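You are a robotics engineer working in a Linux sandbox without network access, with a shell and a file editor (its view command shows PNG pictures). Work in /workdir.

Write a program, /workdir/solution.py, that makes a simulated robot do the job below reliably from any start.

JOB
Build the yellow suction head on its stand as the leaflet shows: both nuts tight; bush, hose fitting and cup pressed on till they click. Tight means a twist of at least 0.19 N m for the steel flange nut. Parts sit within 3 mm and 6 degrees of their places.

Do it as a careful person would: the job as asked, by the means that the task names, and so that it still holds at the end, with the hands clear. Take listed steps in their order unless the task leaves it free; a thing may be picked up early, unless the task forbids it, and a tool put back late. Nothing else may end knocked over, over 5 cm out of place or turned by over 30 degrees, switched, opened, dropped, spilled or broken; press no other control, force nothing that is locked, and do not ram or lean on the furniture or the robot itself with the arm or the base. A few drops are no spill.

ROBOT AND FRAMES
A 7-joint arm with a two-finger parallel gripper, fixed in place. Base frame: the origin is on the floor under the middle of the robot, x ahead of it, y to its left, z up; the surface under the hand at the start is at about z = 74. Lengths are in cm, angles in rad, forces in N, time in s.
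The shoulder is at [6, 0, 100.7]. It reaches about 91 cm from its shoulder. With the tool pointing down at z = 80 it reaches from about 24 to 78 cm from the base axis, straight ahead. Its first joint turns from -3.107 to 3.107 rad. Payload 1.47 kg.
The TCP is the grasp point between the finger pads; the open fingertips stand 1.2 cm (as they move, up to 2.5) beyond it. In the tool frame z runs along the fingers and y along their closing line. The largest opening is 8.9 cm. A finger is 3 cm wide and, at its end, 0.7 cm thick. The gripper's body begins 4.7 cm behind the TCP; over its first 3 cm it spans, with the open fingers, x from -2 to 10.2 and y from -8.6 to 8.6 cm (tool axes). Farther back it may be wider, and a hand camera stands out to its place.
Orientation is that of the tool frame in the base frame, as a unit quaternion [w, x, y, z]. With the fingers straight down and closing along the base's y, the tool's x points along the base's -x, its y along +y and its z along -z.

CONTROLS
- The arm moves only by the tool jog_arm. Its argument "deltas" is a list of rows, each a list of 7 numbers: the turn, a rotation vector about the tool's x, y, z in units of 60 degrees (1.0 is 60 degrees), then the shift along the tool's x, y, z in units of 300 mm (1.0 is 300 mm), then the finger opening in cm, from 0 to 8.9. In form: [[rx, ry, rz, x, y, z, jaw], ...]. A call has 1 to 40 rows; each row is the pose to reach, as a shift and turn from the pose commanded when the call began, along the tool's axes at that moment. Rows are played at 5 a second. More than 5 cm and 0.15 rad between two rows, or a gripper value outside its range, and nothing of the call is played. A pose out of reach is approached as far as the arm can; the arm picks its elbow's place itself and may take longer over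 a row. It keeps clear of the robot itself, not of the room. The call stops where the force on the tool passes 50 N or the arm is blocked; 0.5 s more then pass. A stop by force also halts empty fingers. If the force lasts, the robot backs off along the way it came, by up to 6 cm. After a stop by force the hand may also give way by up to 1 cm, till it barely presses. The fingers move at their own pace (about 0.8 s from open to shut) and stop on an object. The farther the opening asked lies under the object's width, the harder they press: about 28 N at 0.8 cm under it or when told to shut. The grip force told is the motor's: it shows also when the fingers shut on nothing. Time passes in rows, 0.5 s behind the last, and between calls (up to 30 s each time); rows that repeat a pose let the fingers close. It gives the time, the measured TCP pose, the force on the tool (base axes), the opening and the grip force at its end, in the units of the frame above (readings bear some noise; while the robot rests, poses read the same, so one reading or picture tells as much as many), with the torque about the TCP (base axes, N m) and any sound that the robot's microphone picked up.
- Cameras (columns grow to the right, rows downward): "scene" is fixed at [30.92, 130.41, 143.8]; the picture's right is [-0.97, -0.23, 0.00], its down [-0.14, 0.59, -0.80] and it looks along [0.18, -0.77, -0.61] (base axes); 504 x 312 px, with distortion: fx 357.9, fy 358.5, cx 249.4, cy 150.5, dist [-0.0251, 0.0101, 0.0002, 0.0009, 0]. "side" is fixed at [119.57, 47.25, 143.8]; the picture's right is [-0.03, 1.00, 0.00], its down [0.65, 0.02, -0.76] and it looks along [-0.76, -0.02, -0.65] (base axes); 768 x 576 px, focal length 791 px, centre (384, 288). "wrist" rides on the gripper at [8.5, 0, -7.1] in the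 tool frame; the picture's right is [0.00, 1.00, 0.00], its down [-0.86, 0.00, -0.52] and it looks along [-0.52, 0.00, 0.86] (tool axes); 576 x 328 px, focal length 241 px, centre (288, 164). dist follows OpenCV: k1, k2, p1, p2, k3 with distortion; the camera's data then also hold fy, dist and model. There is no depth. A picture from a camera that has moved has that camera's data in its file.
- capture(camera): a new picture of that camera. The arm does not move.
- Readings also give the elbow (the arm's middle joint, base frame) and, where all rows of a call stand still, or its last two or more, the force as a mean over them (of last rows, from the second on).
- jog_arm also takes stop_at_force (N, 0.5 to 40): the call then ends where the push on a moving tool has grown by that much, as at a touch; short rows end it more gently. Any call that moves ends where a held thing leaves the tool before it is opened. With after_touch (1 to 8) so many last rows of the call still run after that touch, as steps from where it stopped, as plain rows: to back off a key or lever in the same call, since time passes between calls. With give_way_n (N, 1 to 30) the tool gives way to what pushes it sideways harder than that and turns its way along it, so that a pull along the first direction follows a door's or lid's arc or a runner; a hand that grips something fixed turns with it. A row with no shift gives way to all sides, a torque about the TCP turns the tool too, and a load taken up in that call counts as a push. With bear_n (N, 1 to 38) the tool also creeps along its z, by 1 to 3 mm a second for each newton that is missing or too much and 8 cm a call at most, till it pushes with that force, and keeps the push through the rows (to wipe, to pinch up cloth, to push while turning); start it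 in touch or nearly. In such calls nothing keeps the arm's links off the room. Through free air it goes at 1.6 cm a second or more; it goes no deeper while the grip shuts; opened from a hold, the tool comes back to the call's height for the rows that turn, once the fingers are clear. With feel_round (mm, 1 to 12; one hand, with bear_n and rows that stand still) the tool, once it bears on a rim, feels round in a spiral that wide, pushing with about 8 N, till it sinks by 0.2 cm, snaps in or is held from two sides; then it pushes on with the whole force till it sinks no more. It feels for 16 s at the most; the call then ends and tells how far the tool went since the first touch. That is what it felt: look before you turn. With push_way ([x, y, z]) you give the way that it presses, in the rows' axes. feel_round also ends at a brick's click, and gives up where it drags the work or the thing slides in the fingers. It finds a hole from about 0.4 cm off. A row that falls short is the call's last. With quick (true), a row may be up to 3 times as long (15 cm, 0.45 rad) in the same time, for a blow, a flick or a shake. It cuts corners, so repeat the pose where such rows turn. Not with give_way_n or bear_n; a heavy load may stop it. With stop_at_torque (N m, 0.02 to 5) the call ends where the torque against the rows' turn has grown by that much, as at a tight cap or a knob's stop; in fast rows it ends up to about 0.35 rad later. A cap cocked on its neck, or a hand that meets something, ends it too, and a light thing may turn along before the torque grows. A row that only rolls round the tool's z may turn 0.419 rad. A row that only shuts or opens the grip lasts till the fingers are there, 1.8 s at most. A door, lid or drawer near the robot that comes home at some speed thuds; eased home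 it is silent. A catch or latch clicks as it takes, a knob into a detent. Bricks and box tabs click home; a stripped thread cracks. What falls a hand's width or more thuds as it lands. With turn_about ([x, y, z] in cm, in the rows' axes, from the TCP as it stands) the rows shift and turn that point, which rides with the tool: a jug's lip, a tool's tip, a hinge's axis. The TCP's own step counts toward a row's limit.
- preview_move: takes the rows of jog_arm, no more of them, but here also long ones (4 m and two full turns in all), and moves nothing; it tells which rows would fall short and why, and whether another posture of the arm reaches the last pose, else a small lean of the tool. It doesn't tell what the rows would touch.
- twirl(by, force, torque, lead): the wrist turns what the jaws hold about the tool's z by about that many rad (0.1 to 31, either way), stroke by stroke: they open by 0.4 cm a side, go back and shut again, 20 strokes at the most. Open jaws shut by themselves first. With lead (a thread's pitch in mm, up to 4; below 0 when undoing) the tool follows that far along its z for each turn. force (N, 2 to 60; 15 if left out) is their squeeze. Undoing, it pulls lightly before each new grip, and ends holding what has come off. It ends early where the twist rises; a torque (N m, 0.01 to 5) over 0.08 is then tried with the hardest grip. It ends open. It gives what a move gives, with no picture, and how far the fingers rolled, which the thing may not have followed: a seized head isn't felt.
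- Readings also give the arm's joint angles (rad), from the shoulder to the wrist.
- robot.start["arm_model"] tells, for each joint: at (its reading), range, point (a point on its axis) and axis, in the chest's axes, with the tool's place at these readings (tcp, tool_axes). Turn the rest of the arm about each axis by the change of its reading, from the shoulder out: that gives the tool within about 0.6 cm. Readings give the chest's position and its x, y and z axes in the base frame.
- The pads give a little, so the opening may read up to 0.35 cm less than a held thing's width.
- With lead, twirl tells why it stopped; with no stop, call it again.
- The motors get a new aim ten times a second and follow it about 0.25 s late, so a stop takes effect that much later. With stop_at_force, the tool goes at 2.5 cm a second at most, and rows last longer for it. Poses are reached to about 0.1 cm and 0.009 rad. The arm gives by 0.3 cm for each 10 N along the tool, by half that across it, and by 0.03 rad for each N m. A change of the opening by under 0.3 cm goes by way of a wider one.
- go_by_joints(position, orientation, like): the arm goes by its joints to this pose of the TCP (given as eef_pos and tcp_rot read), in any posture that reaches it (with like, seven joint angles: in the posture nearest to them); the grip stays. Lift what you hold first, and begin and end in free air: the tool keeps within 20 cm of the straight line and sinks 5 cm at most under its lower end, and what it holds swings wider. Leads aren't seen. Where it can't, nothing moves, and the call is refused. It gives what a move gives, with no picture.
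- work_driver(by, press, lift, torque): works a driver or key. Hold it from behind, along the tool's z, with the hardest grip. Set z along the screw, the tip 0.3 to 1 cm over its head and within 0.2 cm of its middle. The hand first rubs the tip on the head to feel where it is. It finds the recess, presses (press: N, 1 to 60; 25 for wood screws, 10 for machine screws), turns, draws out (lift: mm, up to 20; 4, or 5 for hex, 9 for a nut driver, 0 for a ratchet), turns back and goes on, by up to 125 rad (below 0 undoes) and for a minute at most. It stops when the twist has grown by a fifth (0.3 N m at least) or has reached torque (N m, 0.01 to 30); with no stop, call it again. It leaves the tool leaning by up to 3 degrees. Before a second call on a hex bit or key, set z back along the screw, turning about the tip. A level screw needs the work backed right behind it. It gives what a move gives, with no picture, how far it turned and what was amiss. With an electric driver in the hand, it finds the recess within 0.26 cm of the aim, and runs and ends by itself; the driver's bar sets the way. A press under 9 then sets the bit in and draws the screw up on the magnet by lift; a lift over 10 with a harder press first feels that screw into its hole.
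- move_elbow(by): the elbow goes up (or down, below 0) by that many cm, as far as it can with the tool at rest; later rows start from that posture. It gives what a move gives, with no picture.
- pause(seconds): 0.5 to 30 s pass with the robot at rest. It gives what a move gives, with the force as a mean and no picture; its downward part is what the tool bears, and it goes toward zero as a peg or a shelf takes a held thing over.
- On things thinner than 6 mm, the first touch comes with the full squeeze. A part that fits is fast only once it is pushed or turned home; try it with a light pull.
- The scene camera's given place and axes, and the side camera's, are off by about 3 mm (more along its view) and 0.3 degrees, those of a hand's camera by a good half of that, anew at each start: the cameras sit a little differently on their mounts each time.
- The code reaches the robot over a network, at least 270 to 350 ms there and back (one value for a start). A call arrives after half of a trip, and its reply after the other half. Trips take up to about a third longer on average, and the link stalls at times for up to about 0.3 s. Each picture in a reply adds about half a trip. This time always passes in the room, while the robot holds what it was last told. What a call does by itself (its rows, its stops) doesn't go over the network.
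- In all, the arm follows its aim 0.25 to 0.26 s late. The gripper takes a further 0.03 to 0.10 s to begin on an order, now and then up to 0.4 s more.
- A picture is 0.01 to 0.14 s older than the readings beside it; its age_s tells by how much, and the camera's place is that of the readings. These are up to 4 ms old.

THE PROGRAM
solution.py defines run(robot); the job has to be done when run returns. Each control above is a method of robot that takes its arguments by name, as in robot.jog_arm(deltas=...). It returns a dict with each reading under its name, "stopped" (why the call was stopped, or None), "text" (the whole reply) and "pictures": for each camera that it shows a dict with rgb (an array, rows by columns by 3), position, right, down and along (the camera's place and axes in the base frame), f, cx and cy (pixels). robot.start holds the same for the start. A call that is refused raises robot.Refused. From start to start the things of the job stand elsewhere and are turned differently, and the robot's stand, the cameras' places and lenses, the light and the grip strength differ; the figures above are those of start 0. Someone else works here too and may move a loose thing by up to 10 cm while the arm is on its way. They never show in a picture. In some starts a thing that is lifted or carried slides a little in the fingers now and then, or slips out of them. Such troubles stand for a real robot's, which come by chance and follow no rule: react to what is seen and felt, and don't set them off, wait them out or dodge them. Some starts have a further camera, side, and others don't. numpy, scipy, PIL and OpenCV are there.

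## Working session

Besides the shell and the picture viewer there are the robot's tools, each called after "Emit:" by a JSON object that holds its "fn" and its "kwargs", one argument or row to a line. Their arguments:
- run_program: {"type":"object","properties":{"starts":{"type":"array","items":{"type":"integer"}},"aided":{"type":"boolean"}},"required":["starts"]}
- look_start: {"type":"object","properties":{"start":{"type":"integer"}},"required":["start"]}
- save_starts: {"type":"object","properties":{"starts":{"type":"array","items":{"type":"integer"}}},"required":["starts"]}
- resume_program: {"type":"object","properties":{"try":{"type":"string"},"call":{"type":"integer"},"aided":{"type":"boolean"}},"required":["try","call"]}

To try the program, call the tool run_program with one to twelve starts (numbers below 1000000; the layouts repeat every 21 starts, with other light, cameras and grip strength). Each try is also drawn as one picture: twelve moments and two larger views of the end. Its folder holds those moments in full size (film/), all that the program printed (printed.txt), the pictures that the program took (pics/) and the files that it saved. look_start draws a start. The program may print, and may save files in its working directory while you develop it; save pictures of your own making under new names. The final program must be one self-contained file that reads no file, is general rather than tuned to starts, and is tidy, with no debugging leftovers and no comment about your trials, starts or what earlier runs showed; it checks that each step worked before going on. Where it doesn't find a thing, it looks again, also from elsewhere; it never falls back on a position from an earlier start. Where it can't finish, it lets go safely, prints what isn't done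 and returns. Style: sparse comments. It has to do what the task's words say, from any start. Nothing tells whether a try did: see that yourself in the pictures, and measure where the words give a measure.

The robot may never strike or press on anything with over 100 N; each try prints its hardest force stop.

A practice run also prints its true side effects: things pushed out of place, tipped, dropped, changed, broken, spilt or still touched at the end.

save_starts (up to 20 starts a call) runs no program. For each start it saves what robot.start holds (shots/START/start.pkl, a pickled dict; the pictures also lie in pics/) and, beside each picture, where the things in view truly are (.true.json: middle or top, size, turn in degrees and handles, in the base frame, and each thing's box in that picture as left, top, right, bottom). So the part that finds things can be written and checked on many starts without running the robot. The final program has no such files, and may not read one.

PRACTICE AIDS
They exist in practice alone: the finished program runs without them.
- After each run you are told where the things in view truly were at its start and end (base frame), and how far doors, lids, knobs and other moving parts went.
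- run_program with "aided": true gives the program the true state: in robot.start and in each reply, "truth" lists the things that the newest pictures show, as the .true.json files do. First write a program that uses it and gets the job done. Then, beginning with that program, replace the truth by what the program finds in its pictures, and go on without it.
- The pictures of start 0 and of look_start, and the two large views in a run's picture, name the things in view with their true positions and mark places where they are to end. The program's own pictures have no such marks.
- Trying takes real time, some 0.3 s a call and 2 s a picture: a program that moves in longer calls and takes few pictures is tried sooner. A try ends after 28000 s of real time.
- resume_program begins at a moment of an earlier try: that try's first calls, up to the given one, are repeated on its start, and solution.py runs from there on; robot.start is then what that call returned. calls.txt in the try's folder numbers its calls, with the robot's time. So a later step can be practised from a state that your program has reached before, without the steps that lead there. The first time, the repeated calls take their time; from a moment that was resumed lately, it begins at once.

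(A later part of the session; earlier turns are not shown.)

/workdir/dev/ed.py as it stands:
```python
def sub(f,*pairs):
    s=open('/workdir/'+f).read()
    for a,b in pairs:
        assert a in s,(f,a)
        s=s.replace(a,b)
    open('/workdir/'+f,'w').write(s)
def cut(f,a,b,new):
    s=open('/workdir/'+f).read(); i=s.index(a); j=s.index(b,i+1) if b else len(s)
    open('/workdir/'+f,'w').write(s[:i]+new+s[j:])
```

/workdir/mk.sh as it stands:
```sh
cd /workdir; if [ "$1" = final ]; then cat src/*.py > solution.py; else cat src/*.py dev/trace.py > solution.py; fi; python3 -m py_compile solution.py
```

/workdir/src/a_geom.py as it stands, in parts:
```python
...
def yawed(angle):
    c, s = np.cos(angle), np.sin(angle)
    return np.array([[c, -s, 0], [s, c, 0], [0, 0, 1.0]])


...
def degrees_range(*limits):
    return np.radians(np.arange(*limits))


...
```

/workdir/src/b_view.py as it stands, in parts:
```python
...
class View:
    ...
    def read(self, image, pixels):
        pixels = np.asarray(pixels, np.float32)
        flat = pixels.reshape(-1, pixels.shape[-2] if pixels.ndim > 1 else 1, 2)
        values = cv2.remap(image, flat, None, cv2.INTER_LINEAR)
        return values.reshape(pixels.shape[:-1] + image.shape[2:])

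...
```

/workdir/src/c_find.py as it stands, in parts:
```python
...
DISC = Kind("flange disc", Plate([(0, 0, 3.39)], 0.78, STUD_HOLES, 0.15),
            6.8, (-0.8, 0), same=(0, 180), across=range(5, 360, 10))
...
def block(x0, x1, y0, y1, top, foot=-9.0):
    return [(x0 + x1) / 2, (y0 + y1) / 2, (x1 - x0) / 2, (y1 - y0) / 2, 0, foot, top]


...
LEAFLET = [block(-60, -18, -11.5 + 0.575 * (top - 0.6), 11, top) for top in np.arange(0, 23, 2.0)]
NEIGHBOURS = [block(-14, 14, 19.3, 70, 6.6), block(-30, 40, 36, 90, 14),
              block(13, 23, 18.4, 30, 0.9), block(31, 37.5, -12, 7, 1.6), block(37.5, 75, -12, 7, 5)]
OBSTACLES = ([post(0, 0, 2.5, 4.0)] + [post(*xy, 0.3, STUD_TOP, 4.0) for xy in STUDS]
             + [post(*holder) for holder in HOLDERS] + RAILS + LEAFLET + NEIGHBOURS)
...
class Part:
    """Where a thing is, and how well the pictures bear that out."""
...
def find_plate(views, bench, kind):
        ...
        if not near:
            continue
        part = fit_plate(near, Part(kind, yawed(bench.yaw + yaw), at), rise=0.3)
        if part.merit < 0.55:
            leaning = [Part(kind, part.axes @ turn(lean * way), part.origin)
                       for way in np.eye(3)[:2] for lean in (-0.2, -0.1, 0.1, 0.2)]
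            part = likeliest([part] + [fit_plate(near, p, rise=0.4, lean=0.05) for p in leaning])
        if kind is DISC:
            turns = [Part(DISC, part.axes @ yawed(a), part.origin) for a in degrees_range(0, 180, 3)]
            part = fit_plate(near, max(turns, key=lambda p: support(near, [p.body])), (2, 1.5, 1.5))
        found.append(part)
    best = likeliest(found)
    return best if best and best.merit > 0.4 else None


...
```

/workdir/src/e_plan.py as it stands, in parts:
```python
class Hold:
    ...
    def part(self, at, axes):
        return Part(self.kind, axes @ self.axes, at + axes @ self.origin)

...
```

```bash
cd /workdir && sed -n 1,330p src/f_job.py
```

```text
class Step:
    """A part's seat in the stand's frame, and how far above it the part first touches."""

    def __init__(self, kind, xy, height, sink):
        self.kind, self.seat, self.sink = kind, np.array([*xy, height]), sink
        self.clicks = kind in (FITTING, BUSH, CUP)
        self.on_arm = xy in (FITTING_HOLE, BUSH_HOLE)


STEPS = [Step(DISC, (0, 0), DISC_TOP, 2.8), Step(ARM, (0, 0), ARM_TOP, 2.0),
         Step(NUT, STUDS[0], ARM_TOP + 0.7, 1.0), Step(NUT, STUDS[1], ARM_TOP + 0.7, 1.0),
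         Step(FITTING, FITTING_HOLE, ARM_TOP + 0.55, 0.9),
         Step(BUSH, BUSH_HOLE, ARM_TOP + 0.1, 0.9),
         Step(STEM, BUSH_HOLE, ARM_TOP + 1.13, 2.1), Step(CUP, BUSH_HOLE, ARM_TOP + 3.62, 0.75)]
# x and y in the stand's frame, the side that the camera looks from, and its slant in degrees.
SURVEY = [(2, 0, 240, 26), (6, 0, 180, 31), (-5, 2, 90, 6), (-4, 13, 90, 3), (9, 14, 90, 3),
          (22, 13, 90, 3), (21, 2, 90, 6), (8, 0, 90, 6), (0, 0, 0, 21), (8, 0, -10, 41)]
UNDER_THE_ARM = [(7, 0, 222, 52), (7, 0, 318, 52), (9, 0, 0, 55), (7, 0, 50, 52), (7, 0, 125, 52)]
BOARD_HEIGHT, HIGH = 74.8, 31.0
NUT_PITCH, NUT_TORQUE, NUT_ROUND = 1.0, 0.28, 18  # mm, N m, rad
# Where a part doesn't go on, it is tried a little to the side (x, y) and turned.
TRIES = ((0, 0, 0), (0, 0, 0), (0.1, 0, 0.02), (-0.1, 0, -0.02), (0, 0.1, 0), (0, -0.1, 0))
LOOKING = 4.0
TOPPLING = np.radians(105)  # Let go at this tilt, a part comes to lie on its side.


class Job:
    def __init__(self, robot):
        self.robot, self.hand = robot, Hand(robot)
        self.mount = np.zeros(6)
        self.bench = self.hold = self.white = self.taken = None
        self.built = {}
        self.hints, self.missed_at, self.doubts = [], [], []

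    def look(self):
        reply = self.robot.capture(camera="wrist")
        self.hand.listen(reply)
        return View(reply["pictures"]["wrist"], self.hand.width, self.mount, self.white)

    def planner(self, *but):
        return Planner(self.hand, self.bench, but)

    def missing(self):
        return [step.kind for step in STEPS if step not in self.built]

    def check_grip(self):
        if self.hold and self.hand.width < self.hand.jaw + 0.4:
            kind, self.hold, self.hints = self.hold.kind, None, []
            raise Trouble(f"the {kind.name} has left the fingers")

    def untangle(self, at, axes):
        """High over everything, puts the arm in the posture that leads to this pose."""
        hand = self.hand
        hand.climb(BOARD_HEIGHT + HIGH)
        over = hand.within(np.r_[at[:2], BOARD_HEIGHT + HIGH], axes, 30, 60)
        like = hand.posture(over, axes)
        if hand.at[2] > BOARD_HEIGHT + HIGH - 4 and like is not None:
            hand.note(self.robot.go_by_joints(
                position=over.tolist(), like=like.tolist(),
                orientation=np.roll(Rotation.from_matrix(axes).as_quat(), 1).tolist()))
        else:
            hand.unwind()

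    def travel(self, at, axes, jaw=None):
        hand = self.hand
        for attempt in range(4):
            if attempt > 1:
                self.untangle(at, axes)
            opening = hand.width if jaw is None else jaw
            hand.play(self.planner().route(at, axes, opening, self.hold), jaw)
            self.check_grip()
            if "force" in hand.stopped or "blocked" in hand.stopped:
                break
            if np.linalg.norm(hand.at - at) < 0.8 and angle_between(hand.axes, axes) < 0.05:
                return
        raise Trouble(f"the arm didn't get there ({hand.stopped})")

    def lift(self, by=3.0):
        hand = self.hand
        way = unit(UP - hand.axes[2, 1] * hand.axes[:, 1])
        hand.move(hand.within(hand.at + by * way, hand.axes, far=64.5), step=0.5, stop_at_force=12)
        self.check_grip()

    def glance(self, bearing):
        """Looks down from high up for the stand."""
        hand = self.hand
        at = np.r_[(hand.shoulder + yawed(bearing) @ [43, 0, 0])[:2], BOARD_HEIGHT + HIGH]
        hand.move(np.r_[hand.at[:2], max(hand.at[2], at[2])], step=3)
        hand.unwind()
        hand.move(at, pointing(bearing, 0.44), step=3, jaw=OPEN)
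        if hand.stopped:
            self.untangle(at, pointing(bearing, 0.44))
        return find_stand(self.look(), BOARD_HEIGHT)

    def find_bench(self):
        first = self.hand.bearing(self.hand.at)
        for side in (0, 0.5, -0.5, 1.0, -1.0):
            rough = self.glance(first + side)
            self.bench = rough and self.glance(self.hand.bearing(rough.world(4.5, 0, 0)))
            if self.bench:
                views = self.survey()
                self.bench, mount = calibrate(views, self.bench, self.mount)
                if support(views, self.bench.bodies()) > 0.3:
                    self.mount, self.white = mount, np.median([v.white for v in views], axis=0)
                    return views
        self.bench = None
        raise Trouble("the stand wasn't found")

    def survey(self, shift=0):
        views = []
        for x, y, side, slant in SURVEY + (UNDER_THE_ARM if shift and len(self.built) > 1 else []):
            point = self.bench.world(x + shift / 8, y - abs(shift) / 6, 0)
            yaw = self.bench.yaw + np.radians(side + shift)
            pose = self.planner().view_pose(point, yaw, slant, (24, 28), OPEN)
            if pose:
                self.travel(*pose, OPEN)
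                views.append(self.look())
        return views

    def take_stock(self, views, first=False):
        bench, missing = self.bench, self.missing()
        bench.parts = list(self.built.values())
        plates = [find_plate(views, bench, kind) for kind in missing if kind.flat]
        bench.parts += [plate for plate in plates if plate]
        if first:
            self.bench, self.mount = calibrate(views, bench, self.mount)
        bench = self.bench
        small = [kind for kind in missing if not kind.flat]
        self.hints = [part for part in bench.parts if part not in self.built.values()]
        self.hints += [part for part in possible_parts(views, bench, dict.fromkeys(small))
                       if all(np.linalg.norm(part.origin - other.origin) >= 1.2
                              for other in self.built.values())]
        bench.parts += choose_parts(self.hints, small, bench.parts)

    def touch_base(self):
        """Ties the camera's heights to the arm's."""
        hand, spot = self.hand, self.bench.world(10.5, 0, BASE_TOP)
        if self.bench.near(spot, 4):
            return
        at = spot + (fingertip(0) + 0.8) * UP
        self.travel(at + 1.5 * UP, self.planner().upright(at, 0), 0)
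        hand.move(at - 1.3 * UP, step=0.15, stop_at_force=2)
        hand.bear(3)
        rise = spot[2] + fingertip(hand.width) - hand.at[2]
        self.lift()
        if abs(rise) < 0.5:
            hand.offset[2] += rise
            hand.at[2] += rise

    def views_of(self, point, ranges=(13.5, 16, 19, 23), count=3):
        """Pictures of a point from sides well apart."""
        hand, planner, options = self.hand, self.planner(), []
        for side in degrees_range(-135, 136, 22.5):
            for slant in (32, 15, 52):
                pose = planner.view_pose(point, hand.bearing(point) + side, slant, ranges, LOOKING)
                eye = pose and pose[0] + pose[1] @ LENS_AT
                if pose and self.bench.in_sight(eye, point, self.bench.near(point)):
                    options.append((side, pose, eye - point))
                    break
        chosen = []
        while options and len(chosen) < count:
            def worth(option):
                spread = min([between(unit(option[2]), unit(other[2])) for other in chosen] + [0.8])
                return spread - 0.03 * np.linalg.norm(option[2]) - 0.04 * abs(abs(option[0]) - 0.8)
            chosen.append(options.pop(max(range(len(options)), key=lambda k: worth(options[k]))))
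        twist = hand.split(hand.at, hand.axes)[1]
        chosen.sort(key=lambda option: option[0], reverse=twist > 0)
        views = []
        for _, pose, _ in chosen:
            self.travel(*pose, LOOKING)
            views.append(self.look())
        hand.raise_elbow()
        return views

    def forget(self, point, within=1.5):
        kept = self.built.values()
        self.hints = [hint for hint in self.hints if np.linalg.norm(hint.origin - point) > within]
        self.bench.parts = [part for part in self.bench.parts
                            if part in kept or part not in self.bench.near(point, within)]

    def remember(self, part):
        self.forget(part.origin)
        self.hints.insert(0, part)
        self.bench.parts.append(part)

    def inspect(self, hint):
        """Looks closely at what may be a part."""
        if hint.kind.flat:
            views = self.views_of(hint.origin, (17, 20, 24))
            found = [fit_again(views, hint)] if views else []
        else:
            views = self.views_of(hint.origin)
            kinds = [kind for kind in dict.fromkeys(self.missing()) if not kind.flat]
            found = recognise(views, self.bench, hint.origin, kinds) if len(views) > 1 else []
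        self.forget(hint.origin)
        if not found or found[0].merit < 0.3:
            return None, views
        part = self.bench.grounded(fit_again(views, found[0]))
        self.remember(part)
        return part, views

    def urgency(self, hint):
        """The likely places come first, and of those one where the part lies on the head."""
        likely = hint in self.bench.parts
        return likely, likely and self.bench.local(hint.origin)[2] > FLANGE_TOP

    def find(self, kind):
        for shift in (0, 20, -20, None):
            for _ in range(4):
                hints = [hint for hint in self.hints if hint.kind is kind]
                if hints:
                    part, views = self.inspect(max(hints, key=self.urgency))
                    if part and part.kind is kind:
                        return part, views
            if shift is not None:
                print(f"looking for the {kind.name}")
                self.take_stock(self.survey(shift))
        raise Lost(f"the {kind.name} wasn't found")

    def look_again(self, part, views):
        """A last look from right over a part."""
        view = self.look()
        self.forget(part.origin)
        if self.bench.seeing([view], part.origin):
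            if support([view], [part.body]) > 0.35 * support(views, [part.body]):
                views = views + [view]
            elif all(apart(part.origin, place) > 0.4 for place in self.missed_at):
                self.missed_at.append(part.origin)
                raise Trouble(f"the {part.kind.name} isn't where it was")
        return self.bench.grounded(fit_again(views, part))

    def close_on(self, part, plan, at, axes):
        hand, name = self.hand, part.kind.name
        hand.move(at, axes, step=0.3, stop_at_force=4)
        if hand.stopped and np.linalg.norm(hand.at - at) > 0.3:
            raise Trouble(f"the fingers met something beside the {name}")
        if not hand.stopped:
            hand.settle(at, axes, stop_at_force=4)
        hand.grip(plan.hold.width - 1.3, 5)
        if not ((-0.45 if plan.rough else -0.3) < hand.width - plan.hold.width < 0.3
                or abs(hand.width - part.kind.width) < 0.2):
            hand.grip(plan.open_at_start)
            raise Trouble(f"the grip on the {name} failed")
        x, _, z = (part.origin - hand.at) @ hand.axes
        self.hold = Hold(part.kind, plan.hold.axes, [x, plan.hold.origin[1], z], hand.width)

    def take(self, part, views, plan):
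        hand = self.hand
        at, axes = plan.hold.pose(*plan.start)
        way = unit(UP - axes[2, 1] * axes[:, 1])
        above = hand.within(at + plan.aside + 3 * way, axes, far=64.5)
        self.travel(above, axes, plan.open_at_start)
        seen = self.look_again(part, views)
        change = seen.axes @ part.axes.T if part.kind.flat else turn(swing(part.axis, seen.axis))
        at, axes = plan.hold.pose(change @ plan.start[0], seen.origin)
        try:
            if plan.aside.any():
                hand.move(at + plan.aside + 0.1 * UP, axes, step=0.3, stop_at_force=4)
            self.close_on(seen, plan, at, axes)
        finally:
            if plan.aside.any():
                hand.move(at + plan.aside + 0.3 * UP, step=0.3, stop_at_force=8)
            if not self.hold:
                self.remember(seen)
        self.taken = seen, at + plan.aside, axes, plan.open_at_start
        self.lift()
        if not part.kind.flat:
            self.draw_in()

    def draw_in(self):
        """Keeps a part that can roll low till it is away from the table's edge."""
        hand, planner, poses = self.hand, self.planner(), []
        points = np.vstack([BODY_POINTS, finger_points(hand.width), self.hold.points()])
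        for far in np.arange(0.5, TABLE_EDGE + 11 - self.bench.local(hand.at)[1], 0.5):
            pose = hand.at + far * self.bench.axes[:, 1], hand.axes
            if planner.effort(*pose) == np.inf or planner.gaps(points, *pose).min() < 1.4:
                break
            poses.append(pose)
        hand.play(poses, stop_at_force=6)
        self.check_grip()

    def follow_slide(self):
        hand = self.hand
        thought = self.hold.part(hand.at, hand.axes)
        seen = fit_held(self.look(), thought, hand.axes)
        slid = not seen.kind.flat and np.linalg.norm(seen.origin - thought.origin) > 0.15
        if slid or between(seen.axis, thought.axis) > 0.07:
            needed = 0.22
        else:
            needed = 0.4 if seen.kind.flat or seen.kind is CUP else np.inf
        if seen.merit > needed:
            self.hold.axes = hand.axes.T @ seen.axes
            self.hold.origin = (seen.origin - hand.at) @ hand.axes

    def hover(self, axes, origin):
        """Brings the held part to this pose from above, and tells whether it got there."""
        self.travel(*self.hold.pose(axes, origin + 1.3 * UP))
        self.follow_slide()
        at, tool = self.hold.pose(axes, origin)
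        for above in (0.6, 0.3, 0.1):
            self.hand.move(at + above * UP, tool, step=0.3, stop_at_force=4)
        self.hand.settle(at, tool, stop_at_force=4)
        self.check_grip()
        return apart(self.hand.at, at) < 0.4

    def let_go(self, opening):
        self.hand.grip(opening, 4)
        self.hold = None
        self.lift()

    def free_places(self, kind, tilt):
        """Poses in which a part can rest on a clear, flat patch."""
        solids = np.array(self.bench.solids())
        room = 1.5 + (kind.shape.radius + 1 if not kind.flat else 3.5)
        spots = []
        for floor in (0.0, TABLE):
            grid = plan_grid(-8, 27, -11, 16, floor, 1.0).reshape(-1, 3)
            around = grid[:, None] + ring(room - 1.2, -0.2, 2)[0]
            good = (distance_to(solids[solids[:, 6] > floor + 0.1], grid + 0.1 * UP) > room)
            good &= (distance_to(SURFACES, around) < 0).all(1)
            spots += [self.bench.world(*spot) for spot in grid[good]]

        def brink(spot):
            return max(0, TABLE_EDGE + 8 - self.bench.local(spot)[1])

        chosen = []
        for radius in (52, 52, 52, 62, 62):
            spots = [spot for spot in spots if all(apart(spot, other) > 6 for other in chosen)]
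            chosen += sorted(spots, key=lambda spot: abs(apart(spot, self.hand.shoulder) - radius)
                             + 3 * brink(spot))[:1]
```

```bash
cd /workdir && sed -n 331,600p src/f_job.py; cat dev/trace.py
```

```text
        frames = [tilted(yaw, tilt) @ yawed(spin) for yaw in degrees_range(0, 360, 30)
                  for spin in ((0, np.pi) if np.sin(tilt) > 0.1 else (0,))]
        drop = kind.shape.thickness if kind.flat else kind.shape.drop(frames[0][:, 2])

        def clear(frame, spot):
            underside = kind.shape.skin @ frame.T + spot + (drop + 0.7) * UP
            return distance_to(solids, self.bench.local(underside)).min() > 0.6

        return [(frame, spot + (drop + air) * UP, 4 * air + 0.3 * brink(spot))
                for spot in chosen for frame in frames if clear(frame, spot)
                for air in ((0, 0.3, 0.6, 1.0) if tilt > 1.2 else (0,))]

    def set_down(self, axes, origin, opening):
        self.hover(axes, origin + 0.8 * UP)
        self.hand.move(self.hand.at - 1.4 * UP, step=0.1, stop_at_force=2)
        kind = self.hold.kind
        self.let_go(opening)
        self.remember(Part(kind, axes, origin, 1.0))

    def seat_of(self, step):
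        if not step.on_arm:
            return self.bench.world(*step.seat)
        arm = self.built[STEPS[1]]
        hole = arm.origin + arm.axes[:, 0] * step.seat[0]
        return np.r_[hole[:2], self.bench.origin[2] + step.seat[2]]

    def halfway(self, planner, part):
        """A plan that leaves a part nearer upright, or at least where there is more room."""
        kind = part.kind
        tilts = [tilt for tilt in (*kind.rests, TOPPLING) if 0.3 < part.tilt - tilt < 2.0]
        places = [(axes, origin, extra + 2 * tilt) for tilt in tilts
                  for axes, origin, extra in self.free_places(kind, tilt)]
        same = self.free_places(kind, at_rest(part).tilt)
        return (planner.transfer(part, places, 18.0) or planner.transfer(part, same, 18.0)
                or not kind.flat and planner.rescue(part, places if part.tilt > 2.5 else same))

    def fetch(self, step, part, views):
        """Takes the step's part so that it can go on its seat, turning it over first if need be."""
        kind = step.kind
        end = self.seat_of(step) + (0.55 if kind is NUT else 0) * UP
        seats = [(self.bench.axes @ yawed(spin), end, 0) for spin in kind.same]
        for _ in range(4):
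            if not part:
                part, views = self.find(kind)
            planner = self.planner(part)
            plan = planner.transfer(part, seats)
            if not plan and kind.flat:
                plan = planner.brush_leaflet().transfer(part, seats)
            if plan:
                self.take(part, views, plan)
                return plan
            plan = self.halfway(planner, part)
            if not plan:
                break
            self.take(part, views, plan)
            self.set_down(*plan.end, plan.open_at_end)
            part = None
        raise Trouble(f"no way to take the {kind.name}")

    def put_on(self, step, plan):
        hand, seat = self.hand, self.seat_of(step)
        entered = step.sink - 0.2 if step.kind is NUT else min(0.6 * step.sink, 0.8)

        def rise():
            self.check_grip()
            return self.hold.part(hand.at, hand.axes).origin[2] - seat[2]

        def lower(force):
            hand.move(hand.at - (rise() + 0.4) * UP, step=0.1, stop_at_force=force)

        for x, y, twist in TRIES:
            if not self.hover(yawed(twist) @ plan.end[0], seat + (x, y, step.sink + 0.25)):
                raise Trouble(f"the {step.kind.name} has to be gripped anew")
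            lower(3)
            first_touch = rise()
            if entered < rise() < step.sink - 0.4:
                lower(6)
            if rise() > entered:
                hand.bear(6, 4, feel_round=4)
                if entered < rise() < step.sink - 0.4:
                    lower(6)
            # A stem that sits askew in the fingers jams halfway; let go, it slides home.
            if rise() < entered or step.kind is STEM and rise() < first_touch - 0.7:
                break
            self.lift(1.5 + step.sink - rise())
        else:
            raise Trouble(f"the {step.kind.name} didn't go on")
        if step.kind is not NUT and rise() > 0.15:
            lower(5)
        self.let_go(plan.open_at_end)

    def fit_on_seat(self, views, step):
        """The best fit of a part on or over its seat. Till the nuts hold it, the arm droops."""
        fit = fit_plate if step.kind.flat else fit_part
        guesses = [Part(step.kind, self.bench.axes @ turn([0, droop, spin]),
                        self.seat_of(step) + (rise + 3.4 * droop) * UP)
                   for rise in np.arange(0, step.sink + 0.2, 0.35) for spin in step.kind.shape.spins
                   for droop in ((0, 0.05, 0.1, 0.15) if step.kind is ARM else (0,))]
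        best = likeliest(fit(views, guess, lean=0.05) for guess in guesses)
        if best.merit < 0.33 and not step.kind.flat:
            crooked = [Part(step.kind, tilted(yaw, 0.25), guess.origin + 0.2 * yawed(yaw)[:, 0])
                       for guess in guesses for yaw in range(6)]
            best = likeliest([best] + [fit(views, guess) for guess in crooked])
        return best

    def follow_stand(self, views):
        bench, x = self.bench, follow(views, self.bench)
        self.bench = bench.shifted(x)
        for step, part in self.built.items():
            bench.parts.remove(part)
            self.built[step] = (self.fit_on_seat(views, step) if step.kind is ARM else Part(
                part.kind, yawed(x[3]) @ part.axes, self.bench.world(*bench.local(part.origin))))
        self.bench.parts = bench.parts + list(self.built.values())

    def on_seat(self, step):
        """The step's part if it shows on or over its seat, and the pictures."""
        ghost = Part(step.kind, self.bench.axes, self.seat_of(step) + 0.5 * step.sink * UP)
        self.bench.parts.append(ghost)
        try:
            views = self.views_of(ghost.origin, (15, 18, 22))
        finally:
            self.bench.parts.remove(ghost)
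        self.follow_stand(views)
        part = self.fit_on_seat(views, step)
        seat = self.seat_of(step)
        there = (part.merit > (0.4 if step.kind.flat else 0.25) and part.origin[2] > seat[2] - 0.25
                 and apart(part.origin, seat) < 0.4 + part.tilt)
        return (part if there else None), views

    def seated(self, step, part):
        droop = np.clip(-part.axes[2, 0], 0, 0.2) if step.kind is ARM else 0
        return (np.linalg.norm(part.origin - 3.4 * droop * UP - self.seat_of(step)) < 0.25
                and part.tilt < 0.09 + droop)

    def tighten(self, step, nut):
        """Spins a nut down; the fingers are centred on it anew before each round of strokes."""
        hand, reach = self.hand, (fingertip(NUT.width) - 0.22) * UP
        at, lowest = nut.origin + reach, (self.seat_of(step) + reach)[2]
        axes = self.planner().upright(at, LOOKING)
        self.travel(at + 2.5 * UP, axes, LOOKING)
        hand.move(at, axes, step=0.3, stop_at_force=4)
        if hand.stopped and hand.at[2] > at[2] + 0.3:
            raise Trouble("the fingers met something beside the nut")
        wrist = hand.joints[6]
        for _ in range(7):
            hand.settle(at, pointing(heading(hand.axes[:, 0])), stop_at_force=4)
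            hand.grip(NUT.width - 1.3, 5)
            hand.note(self.robot.twirl(by=NUT_ROUND, force=20, torque=NUT_TORQUE, lead=NUT_PITCH))
            if hand.stopped:
                break
            at[2] = max(at[2] - NUT_PITCH / 10 * NUT_ROUND / (2 * np.pi), lowest)
        twist = re.search(r"about ([\d.]+) N m", hand.stopped)
        tight = float(twist[1]) > 0.85 * NUT_TORQUE if twist else "rose" in hand.stopped
        self.let_go(LOOKING)
        hand.roll_to(wrist)
        return tight

    def press(self, part, done):
        """Pushes on a part's top with the shut fingertips, harder till done() holds."""
        hand = self.hand
        top = 0 if part.kind.flat else part.shape.high
        at = part.origin + (top + fingertip(0) + 0.7) * UP
        axes = self.planner().upright(at, 0)
        self.travel(at + 1.5 * UP, axes, 0)
        hand.settle(at, axes, 0.1, step=0.3, stop_at_force=3)
        hand.move(at - 3 * UP, axes, step=0.1, stop_at_force=4)
        for force in (7, 12, 18):
            if not done():
                hand.bear(force)
        self.lift()

    def put_back(self, part, at, axes, opening):
        self.travel(self.hand.within(at + 4 * UP, axes), axes)
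        self.hand.move(at, axes, step=0.15, stop_at_force=3)
        self.let_go(opening)
        self.remember(part)

    def recover(self):
        """Lifts clear and sets down whatever is still held."""
        self.lift()
        if self.hold:
            kind, planner, hands = self.hold.kind, self.planner(), openings(self.hold.width)
            for tilt in kind.rests:
                options = planner.options(self.hold, self.free_places(kind, tilt))
                _, place, opening = planner.best(self.hold, options, hands, np.inf)
                if place:
                    return self.set_down(*place, opening)
            self.put_back(*self.taken)

    def unclicked(self, step):
        """How many of the parts up to this one have yet to click, going by the sounds."""
        return sum(each.clicks for each in {*self.built, step}) - self.hand.clicks + self.hand.pops

    def press_home(self, step, part):
        """Presses a part, and any other that has popped out meanwhile."""
        if self.seated(step, part) or step.clicks:
            self.press(part, lambda: self.unclicked(step) <= 0)
        else:
            self.press(part, lambda: False)
        for other in self.built.values():
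            if other.kind is FITTING and self.unclicked(step) > 0:
                self.press(other, lambda: self.unclicked(step) <= 0)

    def build(self, step):
        part, views, pops, tight, searches = None, [], self.hand.pops, step.kind is not NUT, 0
        for attempt in range(8):
            try:
                if attempt:
                    self.recover()
                    part, views = self.on_seat(step)
                if not part or (attempt % 3 == 2 and step.kind is not NUT):
                    self.put_on(step, self.fetch(step, part, views))
                    part, views = self.on_seat(step)
                if not part:
                    raise Trouble(f"the {step.kind.name} isn't on its seat")
                if step.kind is NUT:
                    tight = self.tighten(step, part)
                    part, views = self.on_seat(step)
                elif (self.unclicked(step) > 0 or self.hand.pops > pops
                      or not self.seated(step, part)):
                    self.press_home(step, part)
                    part, views = self.on_seat(step)
                if not (part and tight and self.seated(step, part)):
                    raise Trouble(f"the {step.kind.name} isn't home")
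                if self.unclicked(step) > 0:
                    if attempt < 3:
                        raise Trouble("a click is missing")
                    self.doubts.append(f"no click was heard at the {step.kind.name}")
                self.hand.clicks += self.unclicked(step)
                self.built[step] = part
                self.bench.parts.append(part)
                print(f"{step.kind.name}: done")
                return
            except (Trouble, self.robot.Refused) as trouble:
                print(trouble)
                searches += isinstance(trouble, Lost)
                if searches > 1:
                    break
        raise Trouble(f"gave up on the {step.kind.name}")

    def clear_away(self):
        if self.bench:
            self.recover()
            axes = pointing(self.hand.bearing(self.bench.origin))
            self.travel(self.bench.world(6, -3, 25), axes, OPEN)


def run(robot):
    job = Job(robot)
    try:
        job.take_stock(job.find_bench(), first=True)
        job.touch_base()
        for step in STEPS:
            job.build(step)
    except (Trouble, robot.Refused) as trouble:
        print(f"{trouble}; not done: {', '.join(kind.name for kind in job.missing())}")
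    for doubt in job.doubts:
        print(doubt)
    try:
        job.clear_away()
    except (Trouble, robot.Refused) as trouble:
        print(trouble)


import pickle,time,functools,sys
np.set_printoptions(precision=2, suppress=True, linewidth=200)
T=dict(n=0,truth=None,job=None,calls=0,t=0)
def _loc(p):
    j=T['job']; return j.bench.local(p) if j.bench else p
def _fmt(x):
    if isinstance(x,Part):
        s=f"<{x.kind.name[-4:]} {_loc(x.origin)} t{np.degrees(x.tilt):.0f} m{x.merit:.2f}"
        c=[t for t in T['truth'] or [] if t['name'].endswith(x.kind.name) and np.linalg.norm(x.origin-t['centre'])<(6 if x.kind is ARM else 3)]
        if c:
            t=min(c,key=lambda t:np.linalg.norm(x.origin-t['centre'])); o=x.origin+x.axes@([4.7,0,-.5] if x.kind is ARM else [0,0,-.4] if x.kind is DISC else [0,0,0])
            s+=f" e{o-t['centre']} tt{t['tilt']}"
        return s+'>'
    if isinstance(x,Plan):
        at,ax=x.hold.pose(*x.start); at2,ax2=x.hold.pose(*x.end); j=T['job']; g=lambda a,r:f"lean{np.degrees(between(r[:,2],-UP)):.0f} tw{np.degrees(j.hand.split(a,r)[1]):.0f}"
        return f"<plan rho{np.degrees(between(x.hold.axes[:,2],-UP)):.0f} o{x.hold.origin} take {g(at,ax)} {x.open_at_start:.1f} put {g(at2,ax2)} {x.open_at_end:.1f} end{_loc(x.end[1])} t{np.degrees(between(x.end[0][:,2],UP)):.0f}>"
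    if isinstance(x,Step): return x.kind.name
    if isinstance(x,View): return f"v{x.n}"
    if isinstance(x,(list,tuple)): return '['+' '.join(map(_fmt,x[:4]))+']'
    if isinstance(x,np.ndarray): return ''
    return '' if x is None else str(x)[:30]
def _wrap(owner,name,show=lambda a,r:_fmt(r)):
    f=owner[name] if isinstance(owner,dict) else getattr(owner,name)
    def g(*a,**k):
        t0=time.process_time(); r=f(*a,**k); print(f"  [{T['calls']} {T['t']:.0f}s] {name} {show(a,r)} cpu{time.process_time()-t0:.0f}",flush=True); return r
    if isinstance(owner,dict): owner[name]=g
    else: setattr(owner,name,g)
class Spy:
    def __init__(s,r): s.r=r; s.start=r.start; s.Refused=r.Refused
    def __getattr__(s,name):
        def f(**k):
            r=getattr(s.r,name)(**k); T['calls']+=1; T['t']=r.get('t',T['t']); j=T['job']
            if name=='capture':
                T['truth']=r.get('truth'); T['n']+=1; h=j.hold
                pickle.dump(dict(pic=r['pictures']['wrist'],w=j.hand.width,truth=r.get('truth'),p=j.hand.at,R=j.hand.axes,mount=j.mount,hold=h and (h.kind.name,h.axes,h.origin),bench=j.bench and (j.bench.yaw,j.bench.origin)),open(f"v{T['n']:03d}.pkl",'wb'))
            elif r.get('stopped') or r.get('heard') or 'bear_n' in k or name in('twirl','move_elbow','go_by_joints') or 'short' in r['text']:
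                ex=[l[:110] for l in r['text'].split('\n') if not l.startswith(('t:','eef','tcp','force','mean','torque','width','grasp','joint','elbow','chest','stops so','strokes'))]
                ex=' | '.join(ex).split('; the commanded')[0].replace('the force on the tool changed by as much as was asked','touch').replace('the tool went since the first touch','went').replace('stopped in row','row')
                print(f"    [{T['calls']}] {name[:5]} {({a:b for a,b in k.items() if a not in('deltas','push_way','by','force','torque','lead','like','position','orientation')})} at{_loc(r['eef_pos']+j.hand.offset)} F{np.array(r.get('mean force',r['force']))} w{r['width']} {ex} {r['joint angles'] if name=='move_elbow' else ''}")
            if name=='jog_arm' and j.hold and T.get('aim') is not None:
                R_=Rotation.from_quat(np.roll(r['tcp_rot'],-1)).as_matrix(); d=j.hold.part(r['eef_pos']+j.hand.offset,R_).origin-T['aim']
                if np.hypot(*d[:2])<1 and d[2]<1.5: print(f"      . {d@j.bench.axes} n{len(k['deltas'])}")
            return r
        return f
_look=Job.look
def look(s):
    v=_look(s); v.n=T['n']; return v
Job.look=look
_init=Job.__init__
def init(s,r): T['job']=s; _init(s,r)
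Job.__init__=init
_wrap(Job,'take_stock',lambda a,r:' '.join(map(_fmt,a[0].bench.parts))+f" o{a[0].bench.origin} mount{a[0].mount[:3]}")
_wrap(Job,'touch_base',lambda a,r:a[0].hand.offset)
_wrap(Job,'inspect',lambda a,r:_fmt(a[1])+' -> '+_fmt(r))
_wrap(Job,'on_seat',lambda a,r:f"v{T['n']} {_fmt(r[0] or T['fit'])} {'off'+str((r[0].origin-a[0].seat_of(a[1]))@a[0].bench.axes) if r[0] else 'NONE'} o{a[0].bench.origin} arm {_fmt(a[0].built.get(STEPS[1]))}")
_fos=Job.fit_on_seat
def fos(*a): T['fit']=_fos(*a); return T['fit']
Job.fit_on_seat=fos
class Abort(BaseException): pass
_recover=Job.recover
def recover(s):
    T['rec']=T.get('rec',0)+1
    if T['rec']>LIM: raise Abort()
    _recover(s)
Job.recover=recover
_survey=Job.survey
def survey(s,*a):
    T['sur']=T.get('sur',0)+1
    if T['sur']>LIM: raise Abort()
    return _survey(s,*a)
Job.survey=survey
_wrap(Job,'take',lambda a,r:f"w{a[0].hand.width} o{a[0].hold.origin} q{a[0].hand.joints}")
_wrap(Job,'draw_in',lambda a,r:_loc(a[0].hand.at)); _wrap(Planner,'transfer'); _wrap(Planner,'rescue')
DROP=()
LIM=25 if DROP else 9
_travel=Job.travel
def travel(j,at,axes,jaw=None):
    k=len(j.built)
    if j.hold and k in DROP and k not in T.setdefault('dropped',[]):
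        T['dropped'].append(k); rng=np.random.default_rng(int(abs(j.hand.at.sum())*1e4)); r=j.planner().route(at,axes,j.hand.width,j.hold)
        j.hand.play(r[:rng.integers(1,len(r)+1)]); w=j.hand.jaw; print('  DROP',_fmt(j.hold.part(j.hand.at,j.hand.axes)))
        j.hand.grip(j.hand.width+.8); j.hand.grip(w,5); j.check_grip()
    _travel(j,at,axes,jaw)
Job.travel=travel
_wrap(globals(),'fit_held',lambda a,r:f"v{a[0].n} {_fmt(r)} d{(r.origin-a[1].origin)@a[2]} a{np.degrees(between(r.axis,a[1].axis)):.1f} m0 {support([a[0]],[a[1].body]):.2f}")
_rec=recognise
def recognise(views,*a,**k):
    r=_rec(views,*a,**k)
    if sys._getframe(1).f_code.co_name=='inspect': print('     rec',[(p.kind.name[-4:],round(float(p.merit),2),round(np.degrees(p.tilt))) for p in r[:3]])
    return r
import os,io
_SH={**{k.name:k for k in (NUT,FITTING,BUSH,STEM,CUP,DISC,ARM)},**{'s'+k.name:k.shape for k in (NUT,FITTING,BUSH,STEM,CUP,DISC,ARM)},**{str(i):s for i,s in enumerate(STEPS)},'Part':Part,'Bench':Bench}
class _P(pickle.Pickler):
    def persistent_id(s,o): return next((k for k,v in _SH.items() if v is o),None)
class _U(pickle.Unpickler):
    def persistent_load(s,k): return _SH[k]
_build=Job.build
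def build(j,step):
    if step in j.built: return
    _P(open(f"state{STEPS.index(step)}_{T['calls']}.pkl",'wb')).dump(({k:v for k,v in j.__dict__.items() if k not in('robot','hand')},j.hand.offset,j.hand.clicks-j.hand.pops))
    _build(j,step)
Job.build=build
RESUME=None
if RESUME:
    def _fb(j):
        d,j.hand.offset,j.hand.clicks=_U(open(RESUME,'rb')).load(); j.__dict__.update(d); j.hand.at=j.hand.at+j.hand.offset
    Job.find_bench=_fb; _ts=Job.take_stock; Job.take_stock=lambda j,v,first=False:None if first else _ts(j,v); Job.touch_base=lambda j:None
_hover=Job.hover
def hover(j,axes,origin):
    T['aim']=origin; return _hover(j,axes,origin)
Job.hover=hover
_run=run
def run(robot):
    global print
    import builtins; log=open('log.txt','w'); out=builtins.print
    def print(*a,**k):
        out(*a,file=log,flush=True)
        if not str(a[0]).startswith(' ') and 'done' not in str(a[0])[-5:]: out(T['calls'],*a)
    try: _run(Spy(robot))
    except Abort: out('ABORT')
```

```bash
cd /workdir && python3 - <<'E'
exec(open('dev/ed.py').read())
sub('src/c_find.py',
("""NEIGHBOURS = [block(-14, 14, 19.3, 70, 6.6), block(-30, 40, 36, 90, 14),
              block(13, 23, 18.4, 30, 0.9), block(31, 37.5, -12, 7, 1.6), block(37.5, 75, -12, 7, 5)]""",
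"""NEIGHBOURS = [block(-14, 14, 19.3, 70, 6.6), block(-30, 40, 36, 90, 14),
              block(13, 23, 18.4, 30, 0.9), block(31, 37.5, -12, 7, 1.6),
              block(37.5, 75, -12, 7, 5)]"""),
("""            turns = [Part(DISC, part.axes @ yawed(a), part.origin) for a in degrees_range(0, 180, 3)]""",
"""            turns = [Part(DISC, part.axes @ yawed(spin), part.origin)
                     for spin in degrees_range(0, 180, 3)]"""))
E
awk 'length>100 {print FILENAME": "FNR": "length}' src/*.py; sh mk.sh; python3 -m pyflakes <(cat src/*.py) 2>&1 | head
```

```text
python3.13: No module named pyflakes
```

Emit:
{"fn": "run_program", "kwargs": {
  "starts": [415]
}}

```text
start 415: the program ran to its end; ended at 1233 s after 396 calls; force stops 0; side effects: none; picture: runs/031_start415/film.png
truly, at the start (base frame, cm): flange disc middle [50.5, 29.4, 75.2], turned -35.0 degrees; suction arm middle [28.9, 57.6, 76.1], turned 45.0 degrees; cup stem middle [63.6, 44.4, 76.1], turned -123.0 degrees; steel flange nut middle [27.6, 45.5, 75.5], turned -132.0 degrees; steel flange nut middle [57.2, 44.8, 75.1], turned 153.0 degrees; guide bush middle [51.4, 52.3, 75.0], turned 78.0 degrees; hose fitting middle [62.7, 37.7, 76.2], turned -115.0 degrees; suction cup middle [38.7, 36.9, 75.9], turned -69.0 degrees; riser block middle [57.4, 21.7, 75.4], turned -43.0 degrees
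truly, at the end (base frame, cm): flange disc middle [39.1, 51.0, 80.2], turned -45.0 degrees; suction arm middle [42.5, 47.6, 81.1], turned -46.0 degrees; cup stem middle [47.3, 42.7, 82.7], turned -105.0 degrees; steel flange nut middle [37.4, 49.2, 82.3], turned -161.0 degrees; steel flange nut middle [41.0, 52.7, 82.3], turned -111.0 degrees; guide bush middle [47.3, 42.7, 81.7], turned 79.0 degrees; hose fitting middle [44.0, 46.1, 82.1], turned -99.0 degrees; suction cup middle [47.3, 42.7, 85.2], turned -72.0 degrees; flange stand middle [42.4, 47.7, 78.7], turned -45.0 degrees; suction head board middle [41.7, 45.3, 75.5], turned -45.0 degrees; grey spacer middle [63.9, 54.6, 74.8], turned -45.0 degrees; riser block middle [57.4, 21.7, 75.4], turned -43.0 degrees; metal card middle [69.1, 53.8, 74.3], turned -45.0 degrees; metal card middle [69.1, 53.7, 74.0], turned -45.0 degrees; grey spacer middle [68.1, 58.7, 74.8], turned -45.0 degrees
317 the suction cup isn't where it was
342 looking for the suction cup
```

View /workdir/runs/031_start415/film.png

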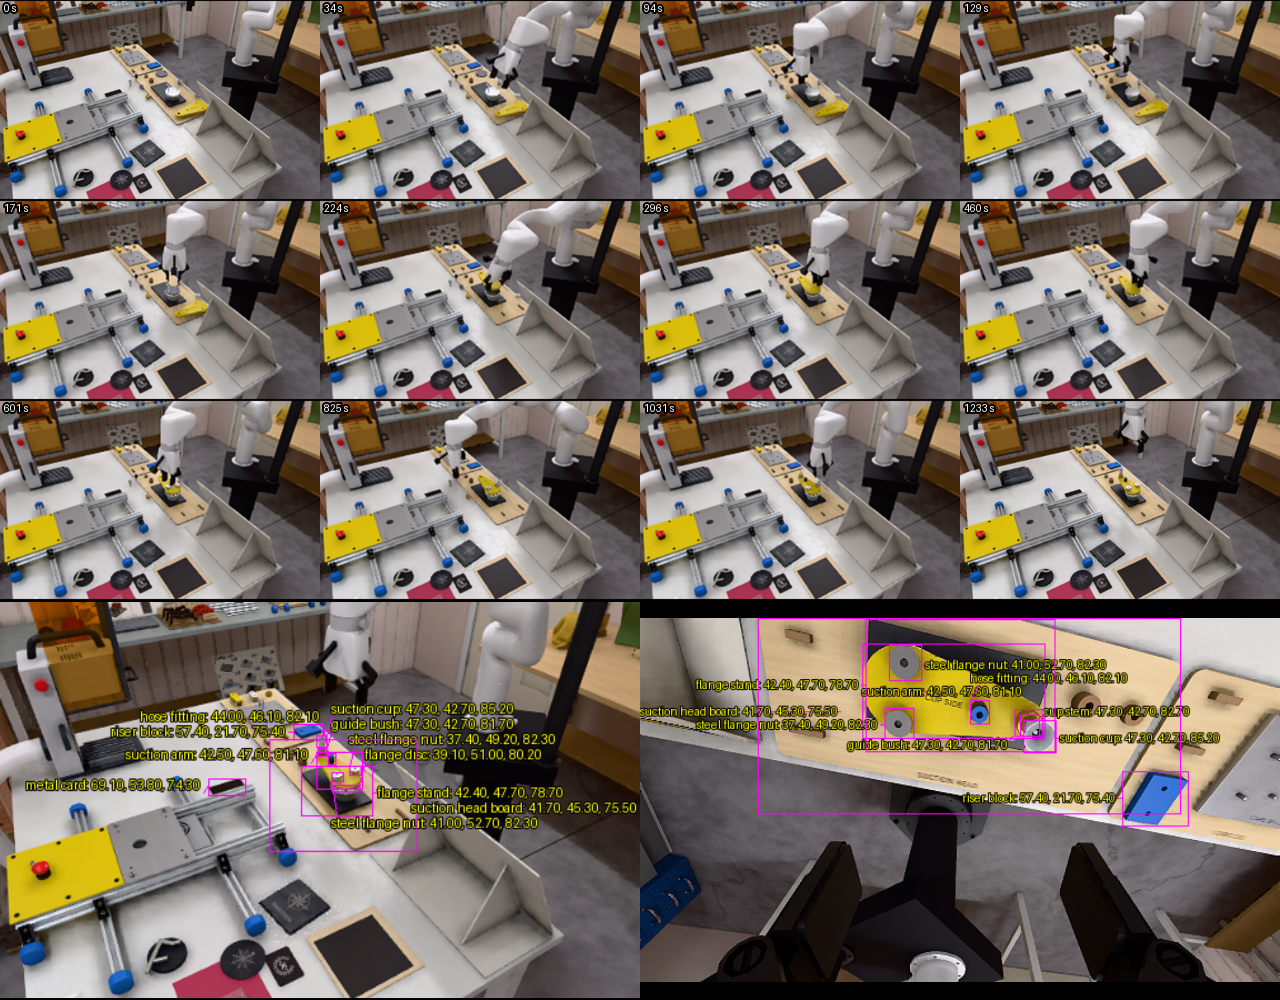

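```bash
cd /workdir && grep -E "twirl|snap|click|pop|fit_held" runs/031_start415/log.txt | cut -c1-260; cat runs/031_start415/printed.txt; ls runs/031_start415 | head -30; head -5 runs/031_start415/calls.txt
```

```text
  [45 142s] fit_held v17 <disc [ 0.08 -0.11 10.19] t0 m0.61> d[-0.04  0.01 -0.03] a0.3 m0 0.40 cpu1
  [78 218s] fit_held v25 < arm [-0.16  0.07 10.33] t1 m0.74> d[-0.12 -0.07 -0.06] a0.6 m0 0.42 cpu0
  [112 290s] fit_held v33 < nut [ 0.06 -2.61 10.1 ] t2 m0.69> d[-0.11 -0.03 -0.01] a2.2 m0 0.36 cpu0
    [136] twirl {} at[ 0.04 -2.54 10.25] F[-0.15 -0.02  0.05] w3.7 fingers rolled: 17.994 
    [139] twirl {} at[ 0.08 -2.55 10.09] F[-0.05  0.02 -0.09] w3.66 fingers rolled: 16.755 
    [142] twirl {} at[ 0.06 -2.59  9.87] F[-0.26 -0.05  0.14] w3.61 fingers rolled: 3.979 | stopped: the twist at the wrist rose to the torque asked for 
  [167 564s] fit_held v44 < nut [-0.    2.44 10.16] t0 m0.55> d[-0.02  0.05 -0.03] a0.3 m0 0.43 cpu0
    [191] twirl {} at[ 0.05  2.43 10.14] F[-0.22  0.02 -0.13] w3.54 fingers rolled: 17.994 
    [194] twirl {} at[0.   2.43 9.78] F[-0.02 -0.13 -0.23] w3.54 fingers rolled: 17.994 
    [200] twirl {} at[0.   2.53 9.72] F[ 0.28 -0.07  0.09] w3.5 fingers rolled: 2.531 | stopped: the twist at the wrist rose to the torque asked for 
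  [226 830s] fit_held v55 <ting [ 6.81 -0.05  9.65] t1 m0.51> d[-0.   -0.02  0.  ] a0.9 m0 0.48 cpu0
    [230] jog_a {'stop_at_force': 3} at[ 6.86 -0.01  9.81] F[ 1.2  2.6 -1.3] w1.55 heard: snap | row 15: touch 
  [251 891s] fit_held v63 <bush [11.64  0.    9.31] t0 m0.55> d[ 0.01 -0.02  0.  ] a0.2 m0 0.55 cpu0
    [271] jog_a {'stop_at_force': 4} at[11.55  0.05 10.4 ] F[ 0.2  0.4 -0.5] w0.01 heard: snap | row 13: touch 
  [295 991s] fit_held v74 <stem [11.59 -0.08 11.51] t1 m0.31> d[-0. -0. -0.] a0.5 m0 0.18 cpu2
  [380 1196s] fit_held v108 < cup [11.36 -0.17 12.83] t2 m0.50> d[-0.11 -0.08 -0.01] a1.6 m0 0.15 cpu1
    [386] jog_a {'stop_at_force': 3} at[11.68  0.02 13.18] F[0.1 0.3 1. ] w2.46 heard: snap | row 15: touch 
317 the suction cup isn't where it was
342 looking for the suction cup
calls.txt
film
film.png
log.txt
pics
printed.txt
solution.py
state0_31.pkl
state1_61.pkl
state2_94.pkl
state3_151.pkl
state4_209.pkl
state5_238.pkl
state6_278.pkl
state7_309.pkl
v001.pkl
v002.pkl
v003.pkl
v004.pkl
v005.pkl
v006.pkl
v007.pkl
v008.pkl
v009.pkl
v010.pkl
v011.pkl
v012.pkl
v013.pkl
v014.pkl
v015.pkl
1 0.9 s jog_arm
2 3.1 s jog_arm
3 8.6 s jog_arm
4 8.9 s capture
5 11.2 s jog_arm
```

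```bash
cd /workdir && sh mk.sh final && wc -l solution.py && grep -nE "open\(|pickle|truth" solution.py; cp solution.py /tmp/final_031.py
```

```text
1840 solution.py
```

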